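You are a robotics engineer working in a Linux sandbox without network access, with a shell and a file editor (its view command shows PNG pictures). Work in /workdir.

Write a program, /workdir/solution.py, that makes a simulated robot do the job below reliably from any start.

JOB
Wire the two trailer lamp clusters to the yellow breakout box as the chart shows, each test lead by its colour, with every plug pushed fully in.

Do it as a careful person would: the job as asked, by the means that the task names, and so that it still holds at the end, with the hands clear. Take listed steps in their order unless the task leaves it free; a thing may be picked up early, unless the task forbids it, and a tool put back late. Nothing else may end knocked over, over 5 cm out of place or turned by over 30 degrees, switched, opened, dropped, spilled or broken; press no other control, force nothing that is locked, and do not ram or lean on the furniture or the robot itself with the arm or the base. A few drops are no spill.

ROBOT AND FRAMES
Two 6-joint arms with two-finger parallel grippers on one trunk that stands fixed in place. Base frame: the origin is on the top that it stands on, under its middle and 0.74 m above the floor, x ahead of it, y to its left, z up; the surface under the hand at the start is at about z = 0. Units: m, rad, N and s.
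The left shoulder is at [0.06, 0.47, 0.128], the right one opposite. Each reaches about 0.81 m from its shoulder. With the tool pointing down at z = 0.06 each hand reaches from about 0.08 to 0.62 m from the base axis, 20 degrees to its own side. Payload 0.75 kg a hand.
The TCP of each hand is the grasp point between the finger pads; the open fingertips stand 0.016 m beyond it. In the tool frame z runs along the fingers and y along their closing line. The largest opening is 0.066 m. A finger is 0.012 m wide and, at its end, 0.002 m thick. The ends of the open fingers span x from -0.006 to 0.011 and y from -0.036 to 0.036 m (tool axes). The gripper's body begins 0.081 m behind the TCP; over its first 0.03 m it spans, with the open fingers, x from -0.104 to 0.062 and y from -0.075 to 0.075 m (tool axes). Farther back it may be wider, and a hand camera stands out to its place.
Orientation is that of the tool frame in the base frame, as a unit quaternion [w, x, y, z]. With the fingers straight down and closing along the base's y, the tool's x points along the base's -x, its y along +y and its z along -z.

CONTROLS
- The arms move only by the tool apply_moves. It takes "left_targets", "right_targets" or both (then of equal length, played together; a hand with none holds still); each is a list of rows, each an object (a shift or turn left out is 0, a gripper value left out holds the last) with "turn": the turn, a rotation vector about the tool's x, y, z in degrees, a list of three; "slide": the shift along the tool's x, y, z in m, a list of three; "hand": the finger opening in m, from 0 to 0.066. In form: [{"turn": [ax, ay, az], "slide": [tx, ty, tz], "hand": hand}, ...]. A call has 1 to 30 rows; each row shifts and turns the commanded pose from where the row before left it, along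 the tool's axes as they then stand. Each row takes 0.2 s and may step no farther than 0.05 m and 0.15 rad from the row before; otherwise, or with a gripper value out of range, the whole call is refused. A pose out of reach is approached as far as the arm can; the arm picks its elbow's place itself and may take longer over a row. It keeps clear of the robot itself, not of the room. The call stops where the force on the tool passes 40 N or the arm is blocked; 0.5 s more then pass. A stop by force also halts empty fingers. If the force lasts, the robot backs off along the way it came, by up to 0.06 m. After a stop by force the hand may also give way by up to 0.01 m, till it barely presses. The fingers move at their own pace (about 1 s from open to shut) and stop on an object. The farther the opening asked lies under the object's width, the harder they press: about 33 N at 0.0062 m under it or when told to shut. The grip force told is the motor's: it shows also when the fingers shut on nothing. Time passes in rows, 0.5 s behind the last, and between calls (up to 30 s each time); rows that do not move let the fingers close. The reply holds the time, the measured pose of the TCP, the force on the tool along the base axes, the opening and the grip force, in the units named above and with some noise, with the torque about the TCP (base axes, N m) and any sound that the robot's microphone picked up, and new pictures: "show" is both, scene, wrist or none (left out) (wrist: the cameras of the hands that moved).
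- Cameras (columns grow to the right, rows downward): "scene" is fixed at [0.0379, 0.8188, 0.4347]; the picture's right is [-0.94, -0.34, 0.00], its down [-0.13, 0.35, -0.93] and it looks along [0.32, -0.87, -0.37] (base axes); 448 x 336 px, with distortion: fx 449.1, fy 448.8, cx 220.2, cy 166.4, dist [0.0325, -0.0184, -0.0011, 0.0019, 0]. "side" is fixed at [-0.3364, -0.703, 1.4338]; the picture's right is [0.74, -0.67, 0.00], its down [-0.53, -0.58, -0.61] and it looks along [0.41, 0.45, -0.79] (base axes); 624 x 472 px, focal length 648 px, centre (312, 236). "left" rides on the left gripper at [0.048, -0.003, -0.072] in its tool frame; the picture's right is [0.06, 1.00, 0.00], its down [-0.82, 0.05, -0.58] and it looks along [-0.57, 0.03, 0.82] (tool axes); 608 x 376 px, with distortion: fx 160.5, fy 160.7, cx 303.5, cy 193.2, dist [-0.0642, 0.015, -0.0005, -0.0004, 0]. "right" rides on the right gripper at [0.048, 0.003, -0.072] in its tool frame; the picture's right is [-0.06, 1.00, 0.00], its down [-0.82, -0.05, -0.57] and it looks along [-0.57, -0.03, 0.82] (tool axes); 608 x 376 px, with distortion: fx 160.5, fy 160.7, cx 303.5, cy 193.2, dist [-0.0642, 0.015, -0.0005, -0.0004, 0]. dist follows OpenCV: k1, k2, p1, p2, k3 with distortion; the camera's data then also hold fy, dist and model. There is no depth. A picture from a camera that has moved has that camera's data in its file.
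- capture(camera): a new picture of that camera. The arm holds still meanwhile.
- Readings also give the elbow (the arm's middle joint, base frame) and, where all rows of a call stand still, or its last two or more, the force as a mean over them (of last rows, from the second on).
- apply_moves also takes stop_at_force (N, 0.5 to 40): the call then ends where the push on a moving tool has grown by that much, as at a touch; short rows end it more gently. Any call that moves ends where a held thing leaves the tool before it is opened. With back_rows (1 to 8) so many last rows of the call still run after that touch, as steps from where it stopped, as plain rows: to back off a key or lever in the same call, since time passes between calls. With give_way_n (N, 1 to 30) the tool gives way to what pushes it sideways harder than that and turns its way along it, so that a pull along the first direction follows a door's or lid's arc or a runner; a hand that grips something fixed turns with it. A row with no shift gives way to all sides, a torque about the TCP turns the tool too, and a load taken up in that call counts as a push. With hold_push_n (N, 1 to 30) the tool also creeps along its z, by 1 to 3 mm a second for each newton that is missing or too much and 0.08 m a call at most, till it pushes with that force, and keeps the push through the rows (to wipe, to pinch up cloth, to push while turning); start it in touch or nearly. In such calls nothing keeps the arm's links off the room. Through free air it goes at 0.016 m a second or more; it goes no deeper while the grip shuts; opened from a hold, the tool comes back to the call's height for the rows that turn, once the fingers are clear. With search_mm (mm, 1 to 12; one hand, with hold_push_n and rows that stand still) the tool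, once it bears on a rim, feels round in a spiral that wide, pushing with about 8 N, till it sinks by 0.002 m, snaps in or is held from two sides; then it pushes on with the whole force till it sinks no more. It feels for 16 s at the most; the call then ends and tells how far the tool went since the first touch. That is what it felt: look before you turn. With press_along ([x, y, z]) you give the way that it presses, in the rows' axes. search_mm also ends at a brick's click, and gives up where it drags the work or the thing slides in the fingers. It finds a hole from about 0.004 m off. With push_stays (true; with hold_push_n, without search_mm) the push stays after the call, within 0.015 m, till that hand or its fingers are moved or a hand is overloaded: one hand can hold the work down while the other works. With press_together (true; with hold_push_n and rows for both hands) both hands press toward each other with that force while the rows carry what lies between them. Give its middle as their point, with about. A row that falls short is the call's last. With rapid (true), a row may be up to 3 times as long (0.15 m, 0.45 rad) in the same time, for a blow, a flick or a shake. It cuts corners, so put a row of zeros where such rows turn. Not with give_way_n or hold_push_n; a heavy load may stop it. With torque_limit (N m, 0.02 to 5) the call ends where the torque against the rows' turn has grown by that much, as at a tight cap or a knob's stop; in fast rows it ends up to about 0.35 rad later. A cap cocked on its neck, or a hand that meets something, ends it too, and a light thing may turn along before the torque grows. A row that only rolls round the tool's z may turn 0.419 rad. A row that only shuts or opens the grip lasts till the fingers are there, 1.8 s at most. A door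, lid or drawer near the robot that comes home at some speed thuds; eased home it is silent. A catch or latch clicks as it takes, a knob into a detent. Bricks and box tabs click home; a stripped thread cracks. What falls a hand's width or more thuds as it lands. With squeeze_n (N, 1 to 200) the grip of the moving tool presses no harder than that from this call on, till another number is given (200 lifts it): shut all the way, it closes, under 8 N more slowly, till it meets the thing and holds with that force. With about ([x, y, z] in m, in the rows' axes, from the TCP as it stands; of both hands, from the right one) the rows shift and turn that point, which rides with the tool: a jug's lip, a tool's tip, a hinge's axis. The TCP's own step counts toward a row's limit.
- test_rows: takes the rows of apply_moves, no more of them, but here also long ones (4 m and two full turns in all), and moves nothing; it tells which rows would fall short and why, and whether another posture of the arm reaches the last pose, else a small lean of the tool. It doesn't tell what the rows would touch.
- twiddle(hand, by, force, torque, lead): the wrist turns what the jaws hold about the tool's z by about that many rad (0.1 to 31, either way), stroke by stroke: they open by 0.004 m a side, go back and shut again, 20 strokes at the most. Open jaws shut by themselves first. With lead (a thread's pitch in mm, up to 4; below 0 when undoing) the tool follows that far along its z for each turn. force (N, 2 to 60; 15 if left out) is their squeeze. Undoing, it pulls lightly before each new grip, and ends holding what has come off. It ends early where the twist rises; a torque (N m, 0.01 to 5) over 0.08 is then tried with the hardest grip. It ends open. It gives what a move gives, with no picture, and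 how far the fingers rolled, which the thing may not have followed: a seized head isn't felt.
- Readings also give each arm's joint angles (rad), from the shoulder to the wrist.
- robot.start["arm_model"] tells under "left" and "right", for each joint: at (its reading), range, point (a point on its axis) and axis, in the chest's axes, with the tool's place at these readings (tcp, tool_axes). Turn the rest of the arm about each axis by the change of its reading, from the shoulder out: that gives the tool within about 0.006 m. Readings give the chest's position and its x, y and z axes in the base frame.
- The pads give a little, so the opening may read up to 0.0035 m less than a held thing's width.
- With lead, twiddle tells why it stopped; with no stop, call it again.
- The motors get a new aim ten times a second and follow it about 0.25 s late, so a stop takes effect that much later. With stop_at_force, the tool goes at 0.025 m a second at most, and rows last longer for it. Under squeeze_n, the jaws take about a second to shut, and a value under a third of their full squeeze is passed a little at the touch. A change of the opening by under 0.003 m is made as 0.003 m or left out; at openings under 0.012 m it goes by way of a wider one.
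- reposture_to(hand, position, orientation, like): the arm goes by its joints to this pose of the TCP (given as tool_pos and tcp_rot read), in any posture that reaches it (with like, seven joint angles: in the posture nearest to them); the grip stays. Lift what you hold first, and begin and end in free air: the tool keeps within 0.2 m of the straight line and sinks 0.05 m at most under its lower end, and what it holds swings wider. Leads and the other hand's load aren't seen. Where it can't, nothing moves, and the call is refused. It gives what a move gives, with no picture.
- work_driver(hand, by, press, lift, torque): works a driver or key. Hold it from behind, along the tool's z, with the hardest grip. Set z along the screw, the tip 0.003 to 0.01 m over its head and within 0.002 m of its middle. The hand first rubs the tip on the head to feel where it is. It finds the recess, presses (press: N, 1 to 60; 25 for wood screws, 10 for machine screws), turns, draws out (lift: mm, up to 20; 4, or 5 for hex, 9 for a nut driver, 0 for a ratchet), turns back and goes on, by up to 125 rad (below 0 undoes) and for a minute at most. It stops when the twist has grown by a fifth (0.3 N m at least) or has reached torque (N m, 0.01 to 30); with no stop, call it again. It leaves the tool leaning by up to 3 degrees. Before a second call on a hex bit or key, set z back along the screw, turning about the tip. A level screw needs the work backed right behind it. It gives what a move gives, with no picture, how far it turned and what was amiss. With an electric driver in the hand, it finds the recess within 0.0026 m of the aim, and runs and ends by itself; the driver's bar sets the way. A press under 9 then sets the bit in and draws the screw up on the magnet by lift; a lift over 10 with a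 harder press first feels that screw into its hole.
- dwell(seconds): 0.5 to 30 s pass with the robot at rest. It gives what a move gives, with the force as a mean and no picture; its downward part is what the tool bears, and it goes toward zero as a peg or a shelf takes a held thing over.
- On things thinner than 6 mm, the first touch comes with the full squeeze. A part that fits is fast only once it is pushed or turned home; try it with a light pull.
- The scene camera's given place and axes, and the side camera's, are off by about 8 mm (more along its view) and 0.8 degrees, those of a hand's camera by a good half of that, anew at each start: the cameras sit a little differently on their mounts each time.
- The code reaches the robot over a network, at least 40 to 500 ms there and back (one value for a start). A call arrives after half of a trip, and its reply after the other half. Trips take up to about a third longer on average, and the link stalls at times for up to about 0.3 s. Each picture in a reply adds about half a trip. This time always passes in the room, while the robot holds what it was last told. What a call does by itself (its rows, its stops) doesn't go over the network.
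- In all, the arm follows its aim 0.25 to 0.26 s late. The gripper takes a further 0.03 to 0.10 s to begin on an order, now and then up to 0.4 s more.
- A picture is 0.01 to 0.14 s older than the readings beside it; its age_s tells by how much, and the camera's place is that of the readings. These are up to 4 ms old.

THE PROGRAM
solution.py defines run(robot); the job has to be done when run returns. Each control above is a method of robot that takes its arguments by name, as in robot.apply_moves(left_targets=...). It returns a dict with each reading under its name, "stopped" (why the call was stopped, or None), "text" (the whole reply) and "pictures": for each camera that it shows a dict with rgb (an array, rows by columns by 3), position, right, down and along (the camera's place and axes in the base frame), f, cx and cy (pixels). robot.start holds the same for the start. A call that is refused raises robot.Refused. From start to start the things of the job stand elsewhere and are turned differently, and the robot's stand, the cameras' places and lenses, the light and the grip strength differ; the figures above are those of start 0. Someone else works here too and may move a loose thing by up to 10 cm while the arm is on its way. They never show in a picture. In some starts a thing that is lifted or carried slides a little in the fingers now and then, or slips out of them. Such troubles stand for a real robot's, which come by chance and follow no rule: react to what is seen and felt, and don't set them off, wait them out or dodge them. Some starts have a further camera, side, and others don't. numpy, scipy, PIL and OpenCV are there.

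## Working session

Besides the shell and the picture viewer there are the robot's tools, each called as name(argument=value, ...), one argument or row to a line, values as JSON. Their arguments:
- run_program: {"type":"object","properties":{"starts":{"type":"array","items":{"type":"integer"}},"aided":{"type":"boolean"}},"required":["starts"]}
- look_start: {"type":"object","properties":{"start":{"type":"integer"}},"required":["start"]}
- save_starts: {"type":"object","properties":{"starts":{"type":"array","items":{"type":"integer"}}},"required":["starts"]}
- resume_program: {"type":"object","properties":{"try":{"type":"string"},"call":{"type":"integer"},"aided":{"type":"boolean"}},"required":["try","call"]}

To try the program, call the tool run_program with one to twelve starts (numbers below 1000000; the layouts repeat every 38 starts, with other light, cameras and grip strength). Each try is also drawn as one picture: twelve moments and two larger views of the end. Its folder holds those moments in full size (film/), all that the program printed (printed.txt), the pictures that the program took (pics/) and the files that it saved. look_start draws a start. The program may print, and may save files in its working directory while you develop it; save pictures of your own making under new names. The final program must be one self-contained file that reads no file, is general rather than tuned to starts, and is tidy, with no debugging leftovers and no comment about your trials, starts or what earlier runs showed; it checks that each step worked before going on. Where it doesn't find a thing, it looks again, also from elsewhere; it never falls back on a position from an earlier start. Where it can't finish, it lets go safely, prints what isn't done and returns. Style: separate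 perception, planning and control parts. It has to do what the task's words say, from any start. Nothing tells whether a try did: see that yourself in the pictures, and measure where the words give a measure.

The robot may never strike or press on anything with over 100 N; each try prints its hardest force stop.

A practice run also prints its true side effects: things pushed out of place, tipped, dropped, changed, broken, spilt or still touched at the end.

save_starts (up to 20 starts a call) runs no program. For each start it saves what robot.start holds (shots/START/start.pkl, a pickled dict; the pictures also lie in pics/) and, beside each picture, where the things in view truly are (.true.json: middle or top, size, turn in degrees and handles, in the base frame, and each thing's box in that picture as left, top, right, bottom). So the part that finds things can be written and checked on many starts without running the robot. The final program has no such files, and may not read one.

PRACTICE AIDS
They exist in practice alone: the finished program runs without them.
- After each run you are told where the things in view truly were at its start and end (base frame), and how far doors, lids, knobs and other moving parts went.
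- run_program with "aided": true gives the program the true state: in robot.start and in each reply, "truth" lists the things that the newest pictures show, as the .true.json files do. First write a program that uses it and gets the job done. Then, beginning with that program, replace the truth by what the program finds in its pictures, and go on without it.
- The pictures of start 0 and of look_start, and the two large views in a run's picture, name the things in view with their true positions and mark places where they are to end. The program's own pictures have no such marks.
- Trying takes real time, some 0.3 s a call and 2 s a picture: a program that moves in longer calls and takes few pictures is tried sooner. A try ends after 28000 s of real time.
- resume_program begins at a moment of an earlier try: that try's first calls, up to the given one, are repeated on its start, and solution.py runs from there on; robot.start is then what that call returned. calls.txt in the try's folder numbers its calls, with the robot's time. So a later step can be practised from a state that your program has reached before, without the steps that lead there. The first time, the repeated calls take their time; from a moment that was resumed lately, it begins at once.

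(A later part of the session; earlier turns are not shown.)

```bash
cd /workdir/dev; cat src/3_units.py src/4_plugs.py
```

```text
# ======================================================================================
# Perception: the box and the lamp clusters
# ======================================================================================

# Width and height of the print on the labels, in mm.
PRINT_SIZE = {"TURN": (27, 7.3), "STOP": (27, 7.5), "TAIL": (26, 9), "FOG": (26, 9), "58L": (22, 9), "L": (6.5, 9),
              "54G": (24, 9), "54": (15, 9), "R": (7.5, 9), "58R": (24, 9), "LEFT LAMPS": (82, 10), "RIGHT LAMPS": (90, 10)}


def on_face(u, z):
    """The point of a unit's frame that lies u mm right of the face's middle and z mm over the bench."""
    u, z = np.broadcast_arrays(u, z)
    return np.stack([0 * u, -u, z], -1) * MM


class Drawing:
    """A picture of a unit's face, drawn in mm."""

    SCALE = 4

    def __init__(self):
        self.image = np.full((150 * self.SCALE, 250 * self.SCALE, 3), (150, 120, 85), np.float32)

    def pixel(self, u, z):
        return np.stack([np.asarray(u) + 125, 140 - np.asarray(z)], -1) * self.SCALE - 0.5

    def area(self, u, z, width, height):
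        left, top = np.round(self.pixel(u - width / 2, z + height / 2) + 0.5).astype(int)
        return self.image[top:top + round(height * self.SCALE), left:left + round(width * self.SCALE)]

    def disc(self, u, z, diameter, colour):
        centre = tuple(np.round(self.pixel(u, z) * 16).astype(int))
        cv2.circle(self.image, centre, int(diameter * self.SCALE * 8), colour, -1, shift=4)

    def text(self, words, u, z, colour):
        ink = np.zeros((120, 70 * len(words)), np.uint8)
        cv2.putText(ink, words, (10, 90), cv2.FONT_HERSHEY_SIMPLEX, 3, 255, 13)
        x, y, width, height = cv2.boundingRect(ink)
        area = self.area(u, z, *PRINT_SIZE[words])
        ink = cv2.resize(ink[y:y + height, x:x + width], area.shape[1::-1], interpolation=cv2.INTER_AREA)
        area += (np.array(colour) - area) * ink[..., None] / 255

    def template(self, us, zs, blur):
        """The drawing at these columns and rows, blurred by so many mm across and up."""
        pixels = self.pixel(*np.meshgrid(us, zs))
        low = np.maximum(pixels.min((0, 1)).astype(int) - 30, 0)
        high = pixels.max((0, 1)).astype(int) + 30
        part = self.image[low[1]:high[1], low[0]:high[0]]
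        return sample(cv2.GaussianBlur(part, (0, 0), blur[0] * self.SCALE, sigmaY=blur[1] * self.SCALE), pixels - low)


class Unit:
    """The breakout box or a lamp cluster: how its face looks, and where it was last seen."""

    def __init__(self, name, labels, caption=None):
        self.name, self.frame = name, None
        self.width, height, pitch, label_width = (145, 126, 46, 32) if caption else (212, 72, 34, 30)
        self.low = np.array([-8 if caption else 0, -self.width / 2, 0]) * MM
        self.high = np.array([100, self.width / 2, height]) * MM
        self.drawing = Drawing()
        self.drawing.area(0, height / 2 + 3, self.width, height - 6)[:] = (25, 22, 20) if caption else (190, 145, 20)
        self.sockets, self.marks = {}, {}
        for index, label in enumerate(labels):
            u = (index - (len(labels) - 1) / 2) * pitch
            self.sockets[label] = on_face(u, SOCKET_HEIGHT / MM)
            self.drawing.area(u, 54, label_width, 13 if caption else 12.5)[:] = (215, 200, 185)
            self.drawing.text(label, u, 54, (25, 22, 20))
            for diameter, colour in ((15, (165, 130, 90)), (9, (45, 38, 30)), (4.4, (10, 10, 10))):
                self.drawing.disc(u, SOCKET_HEIGHT / MM, diameter, colour)
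            self.marks["label", label] = (u, 54, 38 if caption else 33, 18)
            self.marks["ring", label] = (u, SOCKET_HEIGHT / MM, 17, 17)
        if caption:
            self.drawing.text(caption, 0, 14, (190, 180, 170))
            self.marks["caption", "start"], self.marks["caption", "end"] = (-24, 14, 44, 14), (24, 14, 44, 14)

    def seat(self, label):
        """The pose of a plug that is fully home in a socket."""
        return self.frame @ pose(place=self.sockets[label] - [HALF_BODY, 0, 0])


def make_units():
    units = (Unit("left", ("TURN", "TAIL", "FOG"), "LEFT LAMPS"), Unit("box", ("58L", "L", "54G", "54", "R", "58R")),
             Unit("right", ("STOP", "TAIL", "TURN"), "RIGHT LAMPS"))
    return {unit.name: unit for unit in units}


def correlate(image, valid, template, least_share):
    """Normalised correlation over the valid pixels only, and the valid share, at each offset."""

    def slide(a, b):
        return cv2.matchTemplate(np.ascontiguousarray(a), np.ascontiguousarray(b), cv2.TM_CCORR)

    valid, ones = valid.astype(np.float32), np.ones(template.shape[:2], np.float32)
    count = np.maximum(slide(valid, ones), 1)
    cross = image_spread = template_spread = 0
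    for channel in range(3):
        a = (image[..., channel] - image[..., channel].mean()) * valid
        b = template[..., channel] - template[..., channel].mean()
        sum_a, sum_b = slide(a, ones), slide(valid, b)
        cross = cross + slide(a, b) - sum_a * sum_b / count
        image_spread = image_spread + slide(a * a, ones) - sum_a * sum_a / count
        template_spread = template_spread + slide(valid, b * b) - sum_b * sum_b / count
    score = cross / np.sqrt(np.maximum(image_spread, count) * np.maximum(template_spread, count))
    share = count / ones.size
    return np.where(share >= least_share, score, -1), share


def summit(score):
    """Column, row and height of a score map's highest point, or None if that lies on its border."""
    row, column = np.unravel_index(score.argmax(), score.shape)
    around = score[max(row - 1, 0):row + 2, max(column - 1, 0):column + 2]
    if around.shape != (3, 3) or around.min() <= -1:
        return None
    across, down = (0.5 * (a - c) / min(a - 2 * b + c, -1e-9) for a, b, c in (around[1], around[:, 1]))
    return column + across, row + down, around[1, 1]


def search_face(view, unit, rolls=(0,), yaws=(-12, 0, 12), rise=10):
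    """Looks for a unit's face anywhere ahead. Returns the match's score and the unit's pose in the camera's frame.

    Rolls (degrees) and rise (mm) allow for a camera whose own pose is not well known."""
    step, camera = 2.0, view.camera
    us, zs = np.arange(-unit.width / 2 - 4, unit.width / 2 + 4.1, step), np.arange(68, 4, -step)
    template = unit.drawing.template(us, zs, (1.5, 1.5))
    wall = on_face(*np.meshgrid(np.arange(-330, 330, step), np.arange(68 + rise, 4 - rise, -step)))
    best = (-1, None)
    for roll in rolls:
        from_base = inverse(moved(camera, np.zeros(3), [roll * DEG, 0, 0]))
        for yaw in yaws:
            for distance in np.arange(0.08, 0.42, 0.0125):
                plane = from_base @ flat(camera[0, 3] + distance, camera[1, 3], yaw * DEG)
                pixels = view.lens.project(apply(plane, wall))
                score, share = correlate(sample(view.image, pixels), sample(view.clear, pixels) > 0, template, 0.6)
                score = score * share ** 0.3
                spot = np.unravel_index(score.argmax(), score.shape)
                if score[spot] > best[0]:
                    best = (score[spot], plane @ pose(place=wall[spot] - on_face(us[0], zs[0])))
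    return best


@dataclass
class Sighting:
    """A label, ring or caption of a unit, found in a view."""

    view: View
    unit: Unit
    mark: tuple
    point: np.ndarray
    pixel: np.ndarray


def sight_marks(view, unit, in_camera, reach, covered=(), least=0.72):
    """Finds a unit's marks within reach (mm) of where its pose in the camera's frame puts them."""
    found = []
    for mark, (u, z, width, height) in unit.marks.items():
        points = apply(in_camera, on_face(np.array([u, u + 1, u]), np.array([z, z, z + 1])))
        pixels = view.lens.project(points)
        inside = np.all((pixels[0] > 5) & (pixels[0] < np.array(view.lens.shape[::-1]) - 5))
        if points[0, 2] < 0.04 or not inside or (mark[0] == "ring" and (unit.name, mark[1]) in covered):
            continue
        pixel_size = np.linalg.norm(np.linalg.pinv((pixels[1:] - pixels[0]).T), axis=1)
        if pixel_size.max() > (2.2 if mark[0] == "ring" else 3.2):
            continue
        step = max(0.4, 0.5 * pixel_size.min())
        margin = int(reach / step) + 1

        def grid(extra):
            across, up = int(width / 2 / step) + extra, int(height / 2 / step) + extra
            return u + step * np.arange(-across, across + 1), z - step * np.arange(-up, up + 1)

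        window = view.lens.project(apply(in_camera, on_face(*np.meshgrid(*grid(margin)))))
        template = unit.drawing.template(*grid(0), 0.9 * pixel_size)
        peak = summit(correlate(sample(view.image, window), sample(view.clear, window) > 0, template, 0.62)[0])
        if peak and peak[2] > least:
            seen = on_face(u + (peak[0] - margin) * step, z - (peak[1] - margin) * step)
            found.append(Sighting(view, unit, mark, on_face(u, z), view.lens.project(apply(in_camera, seen))))
    return found


def calibrate(sightings):
    """Fits the errors of the arms' readings and the places of the units to all sightings together."""
    views = list({id(s.view): s.view for s in sightings}.values())
    models = list({id(v.arm): v.arm.model for v in views}.values())
    units = list({s.unit.name: s.unit for s in sightings}.values())
    groups = [(view, unit, [s for s in sightings if s.view is view and s.unit is unit]) for view in views for unit in units]
    groups = [(view, unit, np.array([s.point for s in seen]), np.array([s.pixel for s in seen]))
              for view, unit, seen in groups if seen]
    count = len(models) * len(ERROR_SPREAD)
    places = np.ravel([(*unit.frame[:2, 3], heading(unit.frame)) for unit in units])

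    def misfit(x):
        for model, errors in zip(models, x[:count].reshape(len(models), -1)):
            model.errors = errors * ERROR_SPREAD
        for unit, place in zip(units, x[count:].reshape(-1, 3)):
            unit.frame = flat(*place)
        parts = [(view.project(apply(unit.frame, points)) - pixels).ravel() / 0.4 for view, unit, points, pixels in groups]
        return np.concatenate(parts + [x[:count], (x[count:] - places) / 0.3])

    start = np.concatenate([model.errors / ERROR_SPREAD for model in models] + [places])
    misfit(least_squares(misfit, start, loss="soft_l1", x_scale="jac", max_nfev=30).x)


def fit_unit(sightings, frame, spread):
    """A unit's pose as one camera sees it: the given one, shifted and turned within spread (x, y, z, yaw).

    Also returns the sightings that agree with it."""
    view = sightings[0].view
    points, pixels = np.array([s.point for s in sightings]), np.array([s.pixel for s in sightings])

    def placed(x):
        x = x * spread
        return moved(frame, x[:3], [0, 0, x[3]])

    def misfit(x):
        return np.r_[(view.project(apply(placed(x), points)) - pixels).ravel() / 0.4, x]

    fit = least_squares(misfit, least_squares(misfit, np.zeros(4), loss="soft_l1").x, loss="cauchy", f_scale=2)
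    errors = np.linalg.norm(fit.fun[:-4].reshape(-1, 2), axis=1)
    return placed(fit.x), [s for s, error in zip(sightings, errors) if error < 4]


def track_unit(view, unit, frame, reach, spread, covered, in_camera=None):
    """A unit's pose near the given one, and the number of its marks that bear it out."""
    in_camera = inverse(view.camera) @ frame if in_camera is None else in_camera
    sightings = sight_marks(view, unit, in_camera, reach, covered, least=0.66)
    if not sightings:
        return frame, 0
    found, agreed = fit_unit(sightings, frame, spread)
    return found, len(agreed)


def find_moved_unit(view, unit, covered):
    """The pose of a unit that is no longer where it was, or None."""
    _, in_camera = search_face(view, unit, yaws=range(-36, 37, 12))
    frame = view.camera @ in_camera
    frame, agreed = track_unit(view, unit, flat(*frame[:2, 3], heading(frame)), 10, [0.02, 0.02, 0.002, 0.2], covered, in_camera)
    return frame if agreed >= 3 and np.linalg.norm((frame - unit.frame)[:2, 3]) < 0.15 else None


# ======================================================================================
# Perception: the leads
# ======================================================================================

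# Each colour from brightly lit to shaded, as log(R/G), log(B/G) and log(G) relative to the bench's own colour.
PALETTE = {
    "bench": [(-0.13, 0.1, 0.25), (0, 0, 0), (0.06, -0.07, -0.45), (0.12, -0.05, -1.2)],
    "black": [(-0.12, 0.2, -0.55), (-0.13, 0.25, -1.4), (0.1, 0.15, -1.9), (0.15, 0.1, -2.8)],
    "blue": [(-0.32, 0.45, -0.6), (-0.5, 0.55, -0.05), (-0.75, 0.85, -0.3), (-0.72, 1.05, -1.3), (-0.5, 0.95, -1.9), (-0.3, 0.7, -2.3)],
    "green": [(-0.45, -0.25, -0.25), (-0.7, -0.15, 0.2), (-1.2, -0.5, -0.1), (-1.15, -0.8, -0.8), (-0.6, -0.5, -1.9)],
    "yellow": [(-0.15, -0.4, 0.35), (-0.1, -0.9, 0.25), (0.1, -1.5, -0.05), (0.22, -1.65, -0.7), (0.25, -1.2, -1.4)],
    "brown": [(0.2, -0.07, -0.3), (0.42, -0.33, -0.65), (0.6, -0.62, -1.2), (0.72, -0.65, -1.9), (0.7, -0.3, -2.3)],
    "red": [(0.55, 0.18, -0.4), (1.0, 0.15, -0.95), (1.5, -0.2, -1.7), (1.8, 0, -2.4)],
}
CODE = {name: index + 1 for index, name in enumerate(PALETTE)}
UNSEEN, BENCH = 0, CODE["bench"]

# The part of the bench on which leads are looked for.
WORK_LOW, WORK_HIGH = np.array([0.06, -0.46]), np.array([0.56, 0.58])


def nearest_colours(relative):
    """The code of the palette's nearest colour for each pixel of a picture divided by the bench's colour."""
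    weights = np.float32([10, 10, 3.3])
    shades = [(CODE[name], shade) for name, line in PALETTE.items()
              for a, b in zip(line, line[1:]) for shade in np.linspace(a, b, 5)]
    codes, shades = np.uint8([code for code, _ in shades]), np.float32([shade for _, shade in shades]) * weights
    red, green, blue = np.moveaxis(np.log(relative), -1, 0)
    features = np.stack([red - green, blue - green, green], -1) * weights
    offsets = (shades * shades).sum(1) / 2
    return np.array([codes[np.argmax(row @ shades.T - offsets, 1)] for row in features])


def colour_codes(image, visible, bench_colour):
    """Colour codes of a picture, judged against the bench next to each pixel so that sheen and shadows cancel."""
    image, bench_colour = cv2.GaussianBlur(image, (0, 0), 0.5) + 8, np.float32(bench_colour) + 8
    bare = (nearest_colours(image / bench_colour) == BENCH) * visible
    bare = cv2.erode(bare, np.ones((3, 3))).astype(np.float32)
    weight = cv2.GaussianBlur(bare, (0, 0), 9)[..., None] + 0.02
    relative = image * weight / (cv2.GaussianBlur(image * bare[..., None], (0, 0), 9) + 0.02 * bench_colour)
    codes = nearest_colours(relative)
    codes[(codes == BENCH) & (relative[..., 1] < 0.5) | (relative.max(-1) < 0.15)] = CODE["black"]
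    # Rims of coloured things blur into hues of their own, and the shade beside them is dark.
    for rim, causes in (("black", ("blue", "green", "yellow", "red", "brown")), ("yellow", ("green",)), ("brown", ("yellow", "red"))):
        cause = cv2.dilate(np.isin(codes, [CODE[name] for name in causes]).astype(np.uint8), np.ones((3, 3)))
        codes[(codes == CODE[rim]) & (cause > 0)] = BENCH
    return codes


@dataclass
class Plug:
    colour: str
    frame: np.ndarray
    score: float

    @property
    def place(self):
        return self.frame[:2, 3]


def plug_parts():
    """Points whose convex hulls are a plug's body, its strain relief and the first bit of its cord."""
    angles = np.arange(8) * np.pi / 4

    def ring(x, radius):
        return np.c_[np.full(8, x), radius * np.cos(angles), radius * np.sin(angles)]

    half = np.array([HALF_BODY, HALF_WIDTH, HALF_WIDTH])
    body = np.vstack([corners(-size, size) for size in half - (1 - np.eye(3)) * MM])
    return body, np.vstack([ring(-13, 3.3), ring(-25, 2.3)]) * MM, np.vstack([ring(-25, 1.6), ring(-34, 1.6)]) * MM


PLUG_PARTS = plug_parts()


class BenchView:
    """What a view shows of the bench and the leads on it, as colour codes."""

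    def __init__(self, view, obstacles):
        self.view, self.eye = view, view.camera[:3, 3]
        visible = view.clear.copy()
        for box in obstacles:
            view.hide(visible, *box)
        points = self.grid(WORK_LOW, WORK_HIGH, MM)
        self.pixels = view.project(points)
        self.sharp = np.linalg.norm(points - self.eye, axis=-1) < min(0.4, 3.2 * self.eye[2])
        self.sharp &= sample(visible, self.pixels, cv2.INTER_NEAREST) > 0
        bare = sample(view.image, self.pixels[::4, ::4])[self.sharp[::4, ::4]]
        self.bench_colour = np.median(bare if len(bare) else view.image.reshape(-1, 3), 0)
        self.all_codes = colour_codes(view.image, visible, self.bench_colour)
        self.codes = self.all_codes * visible
        self.plan = sample(self.codes, self.pixels, cv2.INTER_NEAREST) * self.sharp

    @staticmethod
    def grid(low, high, step):
        """Points at the height of a lying plug's axis; rows run along y and columns along x."""
        x, y = np.meshgrid(*(a + step * np.arange(round((b - a) / step) + 1) for a, b in zip(low, high)))
        return np.stack([x, y, np.full_like(x, HALF_WIDTH)], -1)

    def codes_at(self, points):
        pixels = self.view.project(points)
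        return sample(self.codes, pixels.reshape(-1, pixels.shape[-2], 2), cv2.INTER_NEAREST).reshape(pixels.shape[:-1])

    def outline_template(self, frame, step, radius):
        """+1 where the camera sees a plug that lies so, -1 in a band round it; drawn in the plan's plane."""
        size = 2 * round(radius / step) + 1
        shape = np.zeros((size, size), np.uint8)
        for part in PLUG_PARTS:
            rays = apply(frame, part) - self.eye
            spots = self.eye[:2] + rays[:, :2] * (HALF_WIDTH - self.eye[2]) / rays[:, 2:]
            fill_hull(shape, (spots - frame[:2, 3]) / step + size // 2, 1)
        band = cv2.dilate(shape, cv2.getStructuringElement(cv2.MORPH_ELLIPSE, (2 * round(3 * MM / step) + 1,) * 2))
        template = 2 * shape.astype(np.float32) - band
        return template / np.abs(template).sum()

    def match(self, colour, place, headings, step, reach):
        """The plug that best explains the picture within reach of a place, at one of these headings."""
        radius, reach = 44 * MM, round(reach / step) * step
        codes = self.codes_at(self.grid(place - radius - reach, place + radius + reach, step))
        evidence = np.select([codes == CODE[colour], codes == BENCH, codes == UNSEEN], [1, -1, 0], -0.45).astype(np.float32)
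        best = None
        for angle in headings:
            template = self.outline_template(flat(*place, angle, HALF_WIDTH), step, radius)
            _, score, _, spot = cv2.minMaxLoc(cv2.matchTemplate(evidence, template, cv2.TM_CCORR))
            if best is None or score > best.score:
                best = Plug(colour, flat(*(place - reach + step * np.array(spot)), wrap(angle), HALF_WIDTH), score)
        return best

    def refine(self, plug):
        for spread, step, reach in ((12 * DEG, MM, 5 * MM), (3 * DEG, 0.5 * MM, 2 * MM)):
            plug = self.match(plug.colour, plug.place, heading(plug.frame) + np.linspace(-spread, spread, 7), step, reach)
        return plug

    def settle(self, plug):
        """The better fit of a plug and of the one that lies the other way round."""
        reversed_plug = replace(plug, frame=plug.frame @ flat(-3 * MM, 0, np.pi))
        return max(self.refine(plug), self.refine(reversed_plug), key=lambda p: p.score)

    def plugs(self, colour, near=None, least=0.5):
        """The plugs of a colour that lie on the bench (within 0.06 m of near, if given), best match first."""
        solid = cv2.GaussianBlur((self.plan == CODE[colour]).astype(np.float32), (0, 0), 5)
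        found = []
        for _ in range(12):
            _, density, _, spot = cv2.minMaxLoc(solid)
            if density < 0.5:
                break
            cv2.circle(solid, spot, 16, 0, -1)
            place = WORK_LOW + np.array(spot) * MM
            if near is not None and np.linalg.norm(place - near) > 0.06:
                continue
            plug = self.match(colour, place, np.arange(0, 360, 15) * DEG, MM, 12 * MM)
            if plug.score > least - 0.15:
                found.append(self.settle(plug))
        return distinct([plug for plug in found if plug.score > least])

    def find_again(self, plug):
        """A plug that was seen before, as it lies now, or None."""
        unmoved = self.refine(self.match(plug.colour, plug.place, [heading(plug.frame)], MM, 6 * MM))
        found = self.plugs(plug.colour, plug.place)
        if unmoved.score > 0.36:
            found = distinct(found + [replace(unmoved, score=unmoved.score + 0.12)])
        return min(found, key=lambda p: np.linalg.norm(p.place - plug.place), default=None)

    def foreign_share(self, points, colour):
        """The share of the points (rows of them) that may lie on a lead of another colour."""
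        foreign = ~np.isin(self.codes, (UNSEEN, BENCH, CODE[colour]))
        foreign = cv2.morphologyEx(foreign.astype(np.uint8), cv2.MORPH_OPEN, np.ones((2, 2)))
        return sample(foreign, self.view.project(points), cv2.INTER_NEAREST).mean()


def distinct(plugs):
    """The best of each group of plugs that stand for the same one, best first."""
    kept = []
    for plug in sorted(plugs, key=lambda p: -p.score):
        gaps = [abs(apply(inverse(other.frame), plug.frame[:3, 3])[:2]) for other in kept if other.colour == plug.colour]
        if not any(np.all(gap < [28 * MM, 11 * MM]) for gap in gaps):
            kept.append(plug)
    return kept


def edge_shift(view, mask, held, corner, strips):
    """How far outward of where its assumed pose in the tool puts it an edge of a held plug is seen.

    Returns the outward direction in the tool's frame and the distance, or None."""
    edge = apply(held, corner)
    ray = (edge - view.arm.mount[:3, 3]) * [1, 0, 1]
    outward = np.sign(corner[2]) * np.cross(ray, held[:3, 1]) / np.linalg.norm(ray)
    steps = np.arange(-10, 10.01, 0.1) * MM
    points = edge + steps[:, None] * outward + np.array(strips)[:, None, None] * MM * held[:3, 1]
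    pixels = view.lens.project(apply(inverse(view.arm.mount), points))
    own = sample(mask, pixels, cv2.INTER_NEAREST).mean(0)
    share = np.convolve(own, np.ones(25) / 25)
    drop = share[:len(own)] - share[24:]
    index = 25 + np.argmax(drop[25:-25])
    if drop[index] < 0.5:
        return None
    profile = sample(view.image, pixels).mean(0)
    for _ in range(2):
        window = profile[max(index - 18, 0):index + 19]
        inside, outside = window[:6].mean(0), window[-6:].mean(0)
        share = np.clip((window - outside) @ (inside - outside) / (np.sum((inside - outside) ** 2) + 1), 0, 1)
        index = min(max(index - 18, 0) + round(share.sum() - 0.5), len(steps) - 1)
    return outward, steps[index]


def measure_hold(view, colour, held):
    """How far a held plug sits ahead of and above its assumed pose in the tool, or None if it isn't seen.

    This follows from its front top edge and its rear bottom edge, seen against the bench."""
    mask = (BenchView(view, []).all_codes == CODE[colour]).astype(np.uint8)
    mask = cv2.morphologyEx(mask, cv2.MORPH_CLOSE, np.ones((7, 1)))
    corner = np.array([HALF_BODY, 0, HALF_WIDTH]) - [0.2 * MM, 0, 0.2 * MM]
    axes, shift = held[:3, [0, 2]], np.zeros(2)
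    for _ in range(2):
        guess = moved(held, axes @ shift)
        front = edge_shift(view, mask, guess, corner, (-2.5, -1.2, 0, 1.2, 2.5))
        rear = edge_shift(view, mask, guess, -corner, (-5.2, -4.6, 4.6, 5.2))
        if front is None:
            return None
        rows, values = [np.array([1 / 6, 0]), np.array([0, 1 / 2])], [0.0, 0.0]
        for seen, spread in ((front, 0.15), (rear, 0.4)):
            if seen:
                rows.append(seen[0] @ axes / spread)
                values.append(seen[1] / spread + rows[-1] @ shift)
        shift = np.linalg.lstsq(np.array(rows), np.array(values), rcond=None)[0]
    return shift
```

```bash
cd /workdir/dev; cat src/5_arm.py src/6_plan.py
```

```text
# ======================================================================================
# Planning: the arms' geometry
# ======================================================================================

# How far the readings may be off: six joint offsets, the tool's place and turn, height, and two joints' sag.
ERROR_SPREAD = np.r_[[0.03] * 6, [0.004] * 3, [0.015] * 3, 0.003, 0.01, 0.01]
MOVING_JOINTS = [0, 1, 3, 4, 5, 6]
WRIST_BEND = 4
JOINT_STIFFNESS = np.array([75, 250, 300, 75, 150, 50.0])
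JOINT_FRICTION = np.array([2.5, 13, 8, 4, 4, 3.5]) / 1000
LEAST_SLACK = 15 * MM


class ArmModel:
    """An arm's kinematics, and the errors by which its readings differ from the truth."""

    def __init__(self, start, name):
        model, chest = start["arm_model"][name], np.array(start["chest position"])
        self.rest, self.ranges = np.array(model["at"])[MOVING_JOINTS], np.array(model["range"])[MOVING_JOINTS]
        self.points, self.axes = np.array(model["point"])[MOVING_JOINTS] + chest, np.array(model["axis"])[MOVING_JOINTS]
        self.axes = self.axes / np.linalg.norm(self.axes, axis=1)[:, None]
        self.tool = pose(Rotation.from_matrix(np.transpose(model["tool_axes"])).as_matrix(), model["tcp"] + chest)
        self.shoulder, elbow, wrist = self.points[[1, 2, 4]]
        self.wrist = apply(inverse(self.tool), wrist)
        self.span = np.linalg.norm(elbow - self.shoulder) + np.linalg.norm(wrist - elbow)
        self.errors = np.zeros(len(ERROR_SPREAD))

    def forward(self, joints):
        """The tool's pose and the Jacobian at these joint angles."""
        chain, axes, points = np.eye(4), [], []
        for axis, point, angle in zip(self.axes, self.points, joints - self.rest):
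            axes.append(chain[:3, :3] @ axis)
            points.append(apply(chain, point))
            rotation = turn(axis * angle)
            chain = chain @ pose(rotation, point - rotation @ point)
        tool = chain @ self.tool
        return tool, np.vstack([np.cross(axes, tool[:3, 3] - points).T, np.transpose(axes)])

    def solve(self, goal, joints=None):
        """Joint angles that put the tool at a pose, or None."""
        joints = self.rest if joints is None else joints
        for _ in range(40):
            tool, jacobian = self.forward(joints)
            gap = difference(goal, tool)
            if abs(gap).max() < 1e-4:
                return joints
            step = np.linalg.lstsq(jacobian, gap, rcond=None)[0]
            joints = joints + step * min(1, 0.3 / abs(step).max())
        return None

    def slack(self, reading):
        """By how much the arm could reach farther than this reading; negative if it cannot get there."""
        slack = self.span - np.linalg.norm(apply(reading, self.wrist) - self.shoulder)
        if slack < 0:
            return slack
        joints = self.solve(reading)
        if joints is None or np.any(joints < self.ranges[:, 0] + 0.1) or np.any(joints > self.ranges[:, 1] - 0.1):
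            return -0.1
        return slack

    def reaches(self, goal, slack=LEAST_SLACK):
        """Whether the tool can truly take this pose with so much slack, and with the wrist bent enough to steer it."""
        if self.slack(goal) < 0 or abs(self.solve(goal)[WRIST_BEND]) < 0.25:
            return False
        return self.slack(self.reading_for(goal, self.rest)) > slack

    def within_reach(self, reading):
        """The reading, drawn toward the shoulder if it is too far out."""
        inward = (self.shoulder - reading[:3, 3]) * [1, 1, 0]
        for distance in np.arange(0, 0.15, 0.005):
            drawn = moved(reading, inward * distance / np.linalg.norm(inward))
            if self.slack(drawn) > 0.8 * LEAST_SLACK:
                return drawn
        return reading

    def sensitivity(self, joints, reading):
        """How each of the errors shifts and turns the tool."""
        jacobian = self.forward(joints)[1]
        result = np.zeros((6, len(ERROR_SPREAD)))
        result[:, :6], result[:3, 6:9], result[3:, 9:12], result[2, 12] = jacobian, reading[:3, :3], reading[:3, :3], 1
        for column, joint in ((13, 1), (14, 2)):
            lever = (jacobian[:3, joint] + np.cross(jacobian[3:, joint], -0.12 * reading[:3, 2]))[2]
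            result[:, column] = jacobian[:, joint] * lever / 0.4
        return result

    def corrected(self, reading, sensitivity):
        """The tool's true pose at a reading."""
        error = sensitivity @ self.errors
        return moved(reading, error[:3], error[3:])

    def reading_for(self, goal, joints):
        """The reading at which the tool truly has this pose."""
        reading = goal
        for _ in range(2):
            solved = self.solve(reading, joints)
            joints = joints if solved is None else solved
            error = self.sensitivity(joints, reading) @ self.errors
            reading = moved(goal, -error[:3], -error[3:])
        return reading

    def give(self, joints, force, lever):
        """The angles by which the joints' aims must lead them so that the tool exerts a force at a lever."""
        return self.forward(joints)[1].T @ np.r_[force, np.cross(lever, force)] / JOINT_STIFFNESS

    def drag(self, joints, shift, spin=(0, 0, 0)):
        """The angles by which the joints' aims must lead them to overcome their friction in such a motion of the tool."""
        return JOINT_FRICTION * np.tanh(np.linalg.solve(self.forward(joints)[1], np.r_[shift, spin]) / 0.004)


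# ======================================================================================
# Planning: grips, and which plug goes where next
# ======================================================================================

NARROW_OPEN = 24 * MM
CORD_LENGTH = 0.38
HEEL_HEIGHT = 3 * MM
HOVER = 60 * MM

# How far the pin of a dangling lead hangs below the TCP, and the heights at which it is clear of the bench and just lies on it.
HANGING = 0.46
ALOFT, PAID_OUT = HANGING + 0.07, HANGING - 0.12

# The two rolls about its pin, toward the arm's own side, between which a plug is wriggled in; the first is the approach's.
WRIGGLES = np.array([(0, 24), (0, -24), (10, 32), (18, 38)]) * DEG


def gripper_points(opening):
    """Points on the outside of the fingers, their rail and the bracket above it (tool frame)."""
    fingers = [(16, 0, 10, 2.5), (-3, -7, 14, 11.5), (-22, -14, 18, 20.5), (-40, -21, 22, 29.5), (-60, -28, 28, 35.5)]
    body = [(-66, -26, 26, 75), (-95, -26, 26, 75), (-81, -42, 62, 22), (-95, -104, -70, 24), (-130, -104, -70, 24)]
    sections = [(z, x0, x1, half + opening / MM / 2) for z, x0, x1, half in fingers] + body
    return np.array([(x, y, z) for z, x0, x1, half in sections
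                     for x in np.linspace(x0, x1, 3) for y in np.linspace(-half, half, 5)]) * MM


@dataclass(frozen=True)
class Grip:
    """How the fingers take a plug by its sides: leaning forward, turned from its axis, and how far behind its middle."""

    tilt: float
    twist: float
    back: float

    def on(self, plug_frame):
        """The tool's pose for a plug that lies so."""
        rotation = tilted(self.tilt, self.twist)
        heel = turn([0, 0, self.twist]) @ [-5 * MM, 0, HEEL_HEIGHT - HALF_WIDTH] - [self.back, 0, 0.05 * self.back]
        return plug_frame @ pose(rotation, heel - rotation @ FINGER_HEEL)

    @property
    def opening(self):
        return NARROW_OPEN + 20 * MM * abs(np.sin(self.twist))

    @property
    def shut(self):
        """The grip once the closing fingers have turned the plug in line with them."""
        return replace(self, twist=np.pi * round(self.twist / np.pi))


def list_grips(tilts, twists, backs):
    return [Grip(tilt * DEG, twist * DEG, back * MM) for back, twist, tilt in product(backs, twists, tilts)]


SEATING_GRIPS = list_grips((30, 38), (0, 20, -20, 40, -40), (0,))
SHIFTING_GRIPS = list_grips((30, 15, 45, 0), (0, 20, -20, 40, -40, 180, 150, -150), (0, 18))


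def backed(tool, distance):
    """A tool pose drawn back along its fingers."""
    return moved(tool, -distance * tool[:3, 2])


def aloft(arm, place, height=ALOFT, tilt=90, yaws=(-15, -30, -45)):
    """A pose over a place that the arm reaches, with the fingers at a tilt and at one of these yaws (degrees); or None."""
    goals = (pose(tilted(tilt * DEG, yaw * DEG * arm.side), [*place, height]) for yaw in yaws)
    return next((goal for goal in goals if arm.model.reaches(goal, 2 * LEAST_SLACK)), None)


def way_aloft(arm, front):
    """Poses that take a plug up from the bench, forward and pin first, so that a cord across its lead slides off behind it.

    Lifted level and backward, the plug would hook that cord."""
    x, y = arm.tool[:2, 3]
    ahead = min(x + 0.07, front - 0.06)
    stages = (((x + 2 * ahead) / 3, 0.11, 55), (ahead, 0.18, 80), (ahead, 0.27, 90))
    goals = [aloft(arm, [place, y], height, tilt, (0, -20, -40)) for place, height, tilt in stages] + [aloft(arm, [x, y])]
    return [backed(arm.tool, 0.04)] + [goal for goal in goals if goal is not None]


def over_landing(arm, spot):
    """The pose from which the plug that dangles from an arm's lead comes down on a spot, or None."""
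    return aloft(arm, apply(spot, PIN_TIP + [10 * MM, 0, 0])[:2])


def rolled(plug_frame, roll):
    """A plug's pose rolled about its pin; a positive roll leans the hand to the left."""
    return plug_frame @ pose(turn([-roll, 0, 0]))


def clearance(points, boxes):
    """The least distance of any of the points from any of the boxes (frame, low, high)."""
    gaps = [1.0]
    for frame, low, high in boxes:
        local = apply(inverse(frame), points)
        gaps.append(np.linalg.norm(np.maximum(0, np.maximum(low - local, local - high)), axis=-1).min())
    return min(gaps)


def cord_path(first, second):
    """Roughly where a lead's cord lies between its plugs' poses, seen from above."""
    ends = [apply(frame, [-25 * MM, 0, 0])[:2] for frame in (first, second)]
    t = np.linspace(0, 1, 60)[:, None]
    for handle in np.arange(0.02, 0.3, 0.01):
        path = (ends[0] * (1 - t) ** 3 + 3 * (ends[0] - handle * first[:2, 0]) * (1 - t) ** 2 * t
                + 3 * (ends[1] - handle * second[:2, 0]) * (1 - t) * t ** 2 + ends[1] * t ** 3)
        if np.linalg.norm(np.diff(path, axis=0), axis=1).sum() > CORD_LENGTH - 0.02:
            break
    return path


def in_shadow(seat, place):
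    """Whether a plug at this place on the bench would lie beneath one that is seated so."""
    x, y, _ = apply(inverse(seat), [*place, 0])
    return x > -50 * MM and abs(y) < 22 * MM


@dataclass
class Step:
    """Pick a plug up with an arm and seat it in a socket, wriggling between rolls, or lay it at a spot on its way there.

    The mate is the pose of the lead's other plug. If the lead is to be lifted clear first, it is where that plug is to land."""

    plug: Plug
    socket: tuple
    mate: np.ndarray
    arm: object = None
    grip: Grip = None
    rolls: np.ndarray = None
    spot: np.ndarray = None
    lift_clear: bool = False
    cost: float = 0.0


class Scene:
    """What is known of the units, the seated plugs and the loose ones, and of the steps that failed."""

    def __init__(self, shoulders):
        self.units, self.shoulders = make_units(), np.array(shoulders)[:, :2]
        self.seated, self.topmost = set(), None
        self.plugs, self.benches, self.failures = [], [], []

    @property
    def front(self):
        """The x of the nearest unit's face."""
        return min(unit.frame[0, 3] for unit in self.units.values())

    def seat(self, socket):
        return self.units[socket[0]].seat(socket[1])

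    def open_sockets(self, colour):
        return [socket for socket in CHART[colour] if socket not in self.seated]

    def may_be_buried(self, colour):
        """Whether a lead is still loose and may lie under others."""
        return colour != self.topmost and len(self.open_sockets(colour)) == 2

    def obstacles(self, margin=0.0, without=None):
        """Boxes (frame, low, high) round the units and the seated plugs."""
        boxes = [(unit.frame, unit.low, unit.high) for name, unit in self.units.items() if name != without]
        boxes += [(self.seat(socket), np.array([-25, -7, -7]) * MM, np.array([13, 7, 7]) * MM) for socket in self.seated]
        return [(frame, low - margin, high + margin) for frame, low, high in boxes]

    def failed_grips(self, plug):
        """The grips of the steps that failed with this plug where it lies now."""
        return [step.grip for step in self.failures
                if step.plug.colour == plug.colour and np.linalg.norm(step.plug.place - plug.place) < 33 * MM]

    def trust(self, plug):
        """A plug's score, lowered where it was tried in vain, and by the arms' feet and beyond the lamps, where other things stand."""
        aside = not self.units["right"].frame[1, 3] - 0.135 < plug.place[1] < self.units["left"].frame[1, 3] + 0.2
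        aside |= np.linalg.norm(self.shoulders - plug.place, axis=1).min() < 0.14
        return plug.score - 0.2 * aside - min(0.03 * len(self.failed_grips(plug)), 0.2) * (plug.score < 0.7)

    def take_in(self, found):
        """Keeps the likeliest of the plugs found, as many of each colour as are still loose."""
        self.plugs = []
        for colour in CHART:
            likely = [plug for plug in distinct([p for p in found if p.colour == colour]) if self.trust(plug) > 0.47]
            self.plugs += sorted(likely, key=self.trust, reverse=True)[:len(self.open_sockets(colour))]

    def busy_share(self, points, colour):
        """The share of the points (rows of them) at which the nearest view shows neither bench nor this colour."""
        middle = points.reshape(-1, 3).mean(0)
        codes = np.full(points.shape[:-1], UNSEEN)
        for bench in sorted(self.benches, key=lambda b: np.linalg.norm(b.eye[:2] - middle[:2])):
            codes = np.where(codes == UNSEEN, bench.codes_at(points), codes)
            if np.all(codes != UNSEEN):
                break
        return np.mean(np.where(codes == UNSEEN, 0.1, (codes != BENCH) & (codes != CODE[colour])))

    def clutter(self, plug):
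        """How much of the room that the fingers need at a plug is taken by other leads."""
        return self.busy_share(apply(plug.frame, patch(range(-18, 15), range(-14, 15), 6)), plug.colour)


class Planner:
    def __init__(self, scene, arms):
        self.scene, self.arms = scene, arms

    def nearest_arms(self, frame):
        return sorted(self.arms, key=lambda arm: np.linalg.norm(arm.model.shoulder - frame[:3, 3]))

    def can_grip(self, arm, plug_frame, grip, slack=LEAST_SLACK):
        tool, outline = grip.on(plug_frame), gripper_points(grip.opening)
        if abs(wrap(heading(plug_frame) + grip.twist)) > 105 * DEG:
            return False
        points = np.vstack([apply(backed(tool, back), outline) for back in (0, 0.02, 0.04, HOVER)])
        if clearance(points, self.scene.obstacles()) < 3 * MM:
            return False
        return arm.model.reaches(tool, slack) and arm.model.reaches(backed(tool, HOVER), slack)

    def rolls_for(self, arm, socket, grip):
        """The rolls between which an arm can wriggle a plug into a socket, or None."""
        seat, outline = self.scene.seat(socket), gripper_points(2 * HALF_WIDTH)
        others = self.scene.obstacles(without=socket[0])
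        for rolls in WRIGGLES * arm.side:
            tools = [grip.shut.on(rolled(seat, roll)) for roll in rolls]
            if all(arm.model.reaches(tool, 22 * MM) and clearance(apply(tool, outline), others) > 2 * MM for tool in tools):
                return rolls
        return None

    def untried(self, grips, plug):
        """The grips, with those that failed on this plug put last."""
        return sorted(grips, key=self.scene.failed_grips(plug).count)

    @staticmethod
    def strain(goal, mate):
        """The cost of dragging a lead's other plug along."""
        return 0.0 if mate is None else 25 * max(0.0, np.linalg.norm((goal - mate)[:2, 3]) - 0.27)

    def hindrance(self, wired, loose):
        """The cost of wiring one lead before another, whose plugs its cord would then lie over or enclose."""
        path = cord_path(*(self.scene.seat(socket) for socket in CHART[wired]))
        costs = []
        for plug in (plug for plug in self.scene.plugs if plug.colour == loose):
            crossed = np.clip(2 - np.linalg.norm(path - plug.place, axis=1).min() / 0.018, 0, 1)
            enclosed = cv2.pointPolygonTest(path.astype(np.float32), tuple(plug.place), False) > 0
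            costs.append(max(crossed, 0.5 * enclosed))
        return 3 * min(costs, default=0) + 0.5 * sum(costs)

    def head_starts(self):
        """For each lead that is not begun, the cost of taking it next rather than following the best order."""
        colours = [colour for colour in CHART if len(self.scene.open_sockets(colour)) == 2]
        hindrances = {pair: self.hindrance(*pair) for pair in permutations(colours, 2)}
        totals = {order: sum(hindrances[pair] for pair in combinations(order, 2)) for order in permutations(colours)}
        return {colour: min(total for order, total in totals.items() if order[0] == colour) - min(totals.values()) for colour in colours}

    def seating(self, task):
        """The step that seats a plug at once, if one arm reaches both it and the socket."""
        plug, seat = task.plug, self.scene.seat(task.socket)
        for grip, arm in product(self.untried(SEATING_GRIPS, plug), self.nearest_arms(seat)):
            rolls = self.rolls_for(arm, task.socket, grip) if self.can_grip(arm, plug.frame, grip) else None
            if rolls is not None:
                buried = sum(in_shadow(seat, other.place) for other in self.scene.plugs if other is not plug)
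                cost = self.strain(seat, task.mate) + 6 * buried + abs(grip.twist) + abs(rolls[0])
                return replace(task, arm=arm, grip=grip, rolls=rolls, cost=cost)
        return None

    def spots(self, step, yaw, near):
        """Places (cost, pose) to lay a plug, best first: free of other leads, and with their y close to near."""
        front, middle = self.scene.front, self.scene.units["box"].frame[1, 3]
        zone = np.vstack([patch(range(-44, 33, 2), range(-20, 21, 2), z) for z in (0, 18)])
        spots = []
        for x, y in product(front - np.arange(0.085, 0.25, 0.015), middle + np.arange(-0.32, 0.33, 0.01)):
            spot = flat(x, y, yaw, HALF_WIDTH)
            cost = 25 * self.scene.busy_share(apply(spot, zone), step.plug.colour) + 5 * abs(x - front + 0.11) + 5 * abs(y - near)
            if step.mate is not None:
                cost += 2 * self.strain(spot, step.mate) + 3 * (abs(y - step.mate[1, 3]) < 0.04)
            spots.append((cost, spot))
        return sorted(spots, key=lambda spot: spot[0])

    def seaters(self, socket):
        """The arms and grips with which a plug that lies straight can be seated in a socket."""
        return [(arm, grip) for arm in self.arms for grip in SEATING_GRIPS[:2] if self.rolls_for(arm, socket, grip) is not None]

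    @staticmethod
    def handy(spot, seaters):
        """Whether a plug can be seated from a spot, even if its cord turns it somewhat."""
        turned = [spot @ flat(0, 0, change) for change in (-30 * DEG, 30 * DEG)]
        return any(all(arm.model.reaches(grip.on(frame)) for frame in turned) for arm, grip in seaters)

    def free_spot(self, step, near):
        """The cost and pose of the best handy spot at which a step's arm can lay its plug, or None."""
        seaters = self.seaters(step.socket)
        yaw = np.sign(heading(step.plug.frame)) * 80 * DEG if step.grip.shut.twist else 0.0
        for cost, spot in self.spots(step, yaw, near):
            elsewhere = np.linalg.norm(spot[:2, 3] - step.plug.place) > 0.03 or step.lift_clear
            if elsewhere and self.can_grip(step.arm, spot, step.grip.shut, 25 * MM) and self.handy(spot, seaters):
                return cost, spot
        return None

    def with_landing(self, step):
        """The step, such that it first lifts the lead clear and lands the other plug on the best free spot."""
        socket = next(socket for socket in CHART[step.plug.colour] if socket != step.socket)
        tail = Step(step.plug, socket, self.scene.seat(step.socket) if step.spot is None else step.spot)
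        seaters, best = self.seaters(socket), replace(step, cost=np.inf)
        for cost, spot in self.spots(tail, 0.0, self.scene.seat(socket)[1, 3]):
            if step.cost + cost >= best.cost:
                break
            if over_landing(step.arm, spot) is not None:
                cost += step.cost + 1.5 * (not self.handy(spot, seaters))
                best = min(best, replace(step, mate=spot, lift_clear=True, cost=cost), key=lambda step: step.cost)
        return best

    def shifting(self, task):
        """The step that lays a plug on a free spot on its way to its socket."""
        grips = product(self.untried(SHIFTING_GRIPS, task.plug), self.nearest_arms(task.plug.frame))
        grip, arm = next(((grip, arm) for grip, arm in grips if self.can_grip(arm, task.plug.frame, grip)), (None, None))
        step = replace(task, arm=arm, grip=grip)
        found = grip and self.free_spot(step, self.scene.seat(task.socket)[1, 3])
        return found and replace(step, spot=found[1], cost=3 + found[0])

    def steps_for(self, colour):
        """The possible next steps with a lead. A plug is shifted if it can't be seated from where it lies, or if that has failed twice."""
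        scene = self.scene
        plugs = [plug for plug in scene.plugs if plug.colour == colour]
        ends = [scene.seat(socket) for socket in CHART[colour] if socket in scene.seated]
        stubborn = min((len(scene.failed_grips(plug)) for plug in plugs), default=0) % 4 >= 2
        for plan in (self.shifting, self.seating) if stubborn else (self.seating, self.shifting):
            steps = []
            for plug, socket in product(plugs, scene.open_sockets(colour)):
                mates = [] if scene.may_be_buried(colour) else ends + [other.frame for other in plugs if other is not plug]
                step = plan(Step(plug, socket, next(iter(mates), None)))
                if step:
                    step.cost += 20 * scene.clutter(plug) + 2 * len(scene.failed_grips(plug))
                    steps.append(step)
            if steps:
                break
        return steps

    def next_step(self):
        """The cheapest step. A lead that is begun is finished first, before other cords come to lie on it."""
        steps, head_starts = [], self.head_starts()
        for colour in CHART:
            for step in self.steps_for(colour):
                step.cost += head_starts[colour] if self.scene.may_be_buried(colour) else -20
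                steps.append(step)
        best = min(steps, key=lambda step: step.cost, default=None)
        if best and self.scene.may_be_buried(best.plug.colour):
            rivals = [step for step in steps if step.plug.colour == best.plug.colour and step.cost < best.cost + 2]
            best = min(map(self.with_landing, rivals), key=lambda step: step.cost)
        return best

    def clear_grip(self, step, bench):
        """A step's grip or, if another cord is in the fingers' way as seen from just over the plug, one on the cord behind it."""
        plug = step.plug

        def cost(grip):
            tool = grip.on(plug.frame)
            level = flat(*apply(tool, FINGER_HEEL)[:2], heading(plug.frame) + grip.twist)
            footprint = apply(level, patch(range(-3, 14), range(-12, 13), 0))
            shaft = np.vstack([footprint + z * MM * tool[:3, 2] / tool[2, 2] for z in range(3, 31, 3)])
            return bench.foreign_share(shaft, plug.colour) + 0.05 * (grip.back > step.grip.back) + 0.6 * grip.back

        grips = [replace(step.grip, back=back * MM) for back in (18, 26, 32)]
        grips = [step.grip] + [grip for grip in grips if self.can_grip(step.arm, plug.frame, grip, 0.8 * LEAST_SLACK)]
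        note("shaft", [cost(grip) for grip in grips])
        return min(grips, key=cost)
```

```bash
cd /workdir/dev; cat src/7_control.py
```

```text
# ======================================================================================
# Control
# ======================================================================================

ROW_SHIFT, ROW_TURN = 0.04, 0.13

# What the microphone picks up when a plug goes home, and when one is pulled out.
SEATED_SOUND, PULLED_SOUND = "snap", "pop"


class Mishap(Exception):
    """A step did not work out."""


class Snag(Mishap):
    """A cord holds the arm back."""


def between(first, last):
    """Poses at a row's distance from each other, on the straight way from one pose to another."""
    gap = difference(last, first)
    count = int(max(np.linalg.norm(gap[:3]) / ROW_SHIFT, np.linalg.norm(gap[3:]) / ROW_TURN)) + 1
    return [moved(first, gap[:3] * share, gap[3:] * share) for share in np.arange(1, count + 1) / count]


class Arm:
    """An arm's latest state. Readings and commands are in the motors' terms; tool is the true pose."""

    def __init__(self, start, name):
        self.name, self.side = name, 1 if name == "left" else -1
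        picture = start["pictures"][name]
        self.model, self.lens = ArmModel(start, name), Lens(picture)
        self.update(start)
        axes = Rotation.from_matrix(np.transpose([picture["right"], picture["down"], picture["along"]]))
        self.mount = inverse(self.reading) @ pose(axes.as_matrix(), picture["position"])
        self.command, self.adrift, self.view = self.reading, True, None

    def update(self, reply):
        rotation = Rotation.from_quat(np.roll(reply[self.name + "_tcp_rot"], -1))
        self.reading = pose(rotation.as_matrix(), reply[self.name + "_tool_pos"])
        self.joints = np.array(reply[self.name + "_joint angles"])[MOVING_JOINTS]
        self.opening, self.force = reply[self.name + "_gripper_width"], reply[self.name + "_force"]

    @property
    def tool(self):
        return self.model.corrected(self.reading, self.model.sensitivity(self.joints, self.reading))

    @property
    def held_back(self):
        """Whether the tool trails its command, or is pulled at, by more than friction and weight account for."""
        lag, friction = difference(self.command, self.reading), 20 + 18 * np.exp(-max(self.model.slack(self.reading), 0) / 0.075)
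        sag = max(34 * MM, 0.073 * np.linalg.norm((self.reading[:3, 3] - self.model.shoulder)[:2]))
        trails = np.linalg.norm(lag[:2]) > (19 + 25 * max(self.reading[2, 3] - 0.15, 0)) * MM or lag[2] > sag
        return trails or np.linalg.norm(lag[3:]) > 6 * DEG or np.linalg.norm(self.force) > friction

    def way_through(self, goals):
        """Commands, a row apart and all within reach, that take the tool through these true poses."""
        way = [self.command]
        for goal in goals:
            last = self.model.within_reach(self.model.reading_for(goal, self.joints))
            way += [self.model.within_reach(command) for command in between(way[-1], last)]
        return way[1:]

    def rows_through(self, commands):
        """Rows that take the command in straight lines through these poses."""
        rows = []
        for goal in commands:
            for command in between(self.command, goal):
                shift, spin = difference(command, self.command).reshape(2, 3) @ self.command[:3, :3]
                rows.append({"slide": shift.tolist(), "turn": (spin / DEG).tolist()})
                self.command = command
        return rows


class Rig:
    """Moves the arms and keeps their state."""

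    def __init__(self, robot):
        self.robot = robot
        self.arms = [Arm(robot.start, name) for name in ("left", "right")]
        self.heard = set()

    def call(self, control, moving, **arguments):
        """Makes a call and takes in its reply. If it ends early, the moving arms' commands are no longer known exactly."""
        try:
            reply = control(**arguments)
        except self.robot.Refused as refusal:
            trouble = f"a move was refused: {refusal}"
        else:
            trouble = reply["stopped"] or "out of reach" in reply["text"] and "a pose was out of reach"
            self.heard |= {sound for sound in (SEATED_SOUND, PULLED_SOUND) if sound in str(reply.get("heard"))}
            for arm in self.arms:
                arm.update(reply)
                if arm.name in reply.get("pictures", {}):
                    arm.view = View(arm, reply["pictures"][arm.name]["rgb"])
        if trouble:
            for arm in moving:
                arm.command, arm.adrift = arm.reading, True
            raise Mishap(trouble)

    def anchor(self, arm, goal):
        """Goes to a pose by the joints, which ties the command to a known pose."""
        arm.command = arm.model.within_reach(arm.model.reading_for(goal, arm.joints))
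        orientation = np.roll(Rotation.from_matrix(arm.command[:3, :3]).as_quat(), 1)
        self.call(self.robot.reposture_to, [arm], hand=arm.name, position=arm.command[:3, 3].tolist(),
                  orientation=orientation.tolist(), like=list(self.robot.start[arm.name + "_joint angles"]))
        arm.adrift = False

    def drive(self, commands, opening=None, look=False):
        """Takes each arm's command through its poses; opening is given to all of them at the start."""
        rows = {arm: arm.rows_through(way) or [{}] for arm, way in commands.items()}
        length = max(len(each) for each in rows.values())
        if look and length > 1:
            length += 1
        for each in rows.values():
            each.extend({} for _ in range(length - len(each)))
            if opening is not None:
                each[0]["hand"] = float(opening)
        for first in range(0, length, 30):
            targets = {arm.name + "_targets": each[first:first + 30] for arm, each in rows.items()}
            self.call(self.robot.apply_moves, rows, show="wrist" if look and first + 30 >= length else "none", **targets)

    def move(self, goals, **options):
        """Takes each arm's tool through true poses, to within the joints' friction."""
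        self.drive({arm: arm.way_through(poses) for arm, poses in goals.items()}, **options)

    def carry(self, arm, goals, look=False):
        """Moves like that in short stages, and ends where a cord holds the arm back."""
        way, stage = arm.way_through(goals), []
        for command in way:
            stage.append(command)
            if command is way[-1] or np.linalg.norm((command - arm.command)[:3, 3]) > 0.025:
                self.drive({arm: stage}, look=look and command is way[-1])
                stage = []
                if arm.held_back:
                    note("snag", difference(arm.command, arm.reading) / MM, arm.force, arm.reading[:3, 3])
                    raise Snag("a cord is caught")

    def glide(self, arm, goal):
        """Moves so gently that a dangling lead hardly swings."""
        shift, spin = difference(arm.way_through([goal])[-1], arm.command).reshape(2, 3)
        shares = (1 - np.cos(np.linspace(0, np.pi, 20)[1:])) / 2
        self.drive({arm: [moved(arm.command, share * shift, share * spin) for share in shares]})

    def steer(self, arm, point, places, rotation=None, look=False):
        """Takes a point of the tool through places, making up at each for what it missed the one before by.

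        The joints' friction stays the same only while they keep moving one way, so the tool must already
        have come along this line. The first step also makes up for what it misses a rotation by."""
        for place in places:
            tool = arm.tool
            goal = tool[:3, :3] if rotation is None else rotation
            gap, rotation = difference(pose(goal, place - goal @ point), tool), None
            self.drive({arm: [moved(arm.command, gap[:3], gap[3:])]}, look=look and place is places[-1])

    def rest(self, seconds):
        self.call(self.robot.dwell, [], seconds=seconds)

    def set_opening(self, arm, opening):
        self.drive({arm: []}, opening=opening)


class Push:
    """Presses a point of the tool along a direction with a chosen force, by leading the soft joints that far.

    The tool must have come along that direction."""

    def __init__(self, rig, arm, point, direction):
        self.rig, self.arm, self.point, self.direction = rig, arm, point, direction
        self.rotation, self.start, self.roll = arm.tool[:3, :3], apply(arm.tool, point), 0.0
        lead = np.linalg.solve(arm.model.forward(arm.joints)[1], difference(arm.command, arm.reading))
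        self.sag = lead - arm.model.drag(arm.joints, 0.02 * direction)

    @property
    def advance(self):
        return (apply(self.arm.tool, self.point) - self.start) @ self.direction

    def joints_at(self, roll):
        """The joint angles that put the point where it has got to, at a roll, and the point's lever there."""
        rotation = turn(-roll * self.direction) @ self.rotation
        goal = pose(rotation, self.start + self.advance * self.direction - rotation @ self.point)
        joints = self.arm.model.solve(self.arm.model.reading_for(goal, self.arm.joints), self.arm.joints)
        if joints is None:
            raise Mishap("the socket is out of reach")
        return joints, rotation @ self.point

    def press(self, force, roll):
        """Presses from where the point has got to, while the tool rolls about the line of the push to a new angle."""
        model, commands, spin = self.arm.model, [], (self.roll - roll) * self.direction
        for angle in np.linspace(self.roll, roll, int(np.ceil(abs(roll - self.roll) / (0.85 * ROW_TURN))) + 1):
            joints, lever = self.joints_at(angle)
            shift = np.cross(lever, spin) if roll != self.roll else 0.02 * np.sign(force) * self.direction
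            lead = self.sag + model.drag(joints, shift, spin) + model.give(joints, force * self.direction, lever)
            commands.append(model.forward(joints + lead)[0])
        self.roll = roll
        self.rig.drive({self.arm: commands})
```

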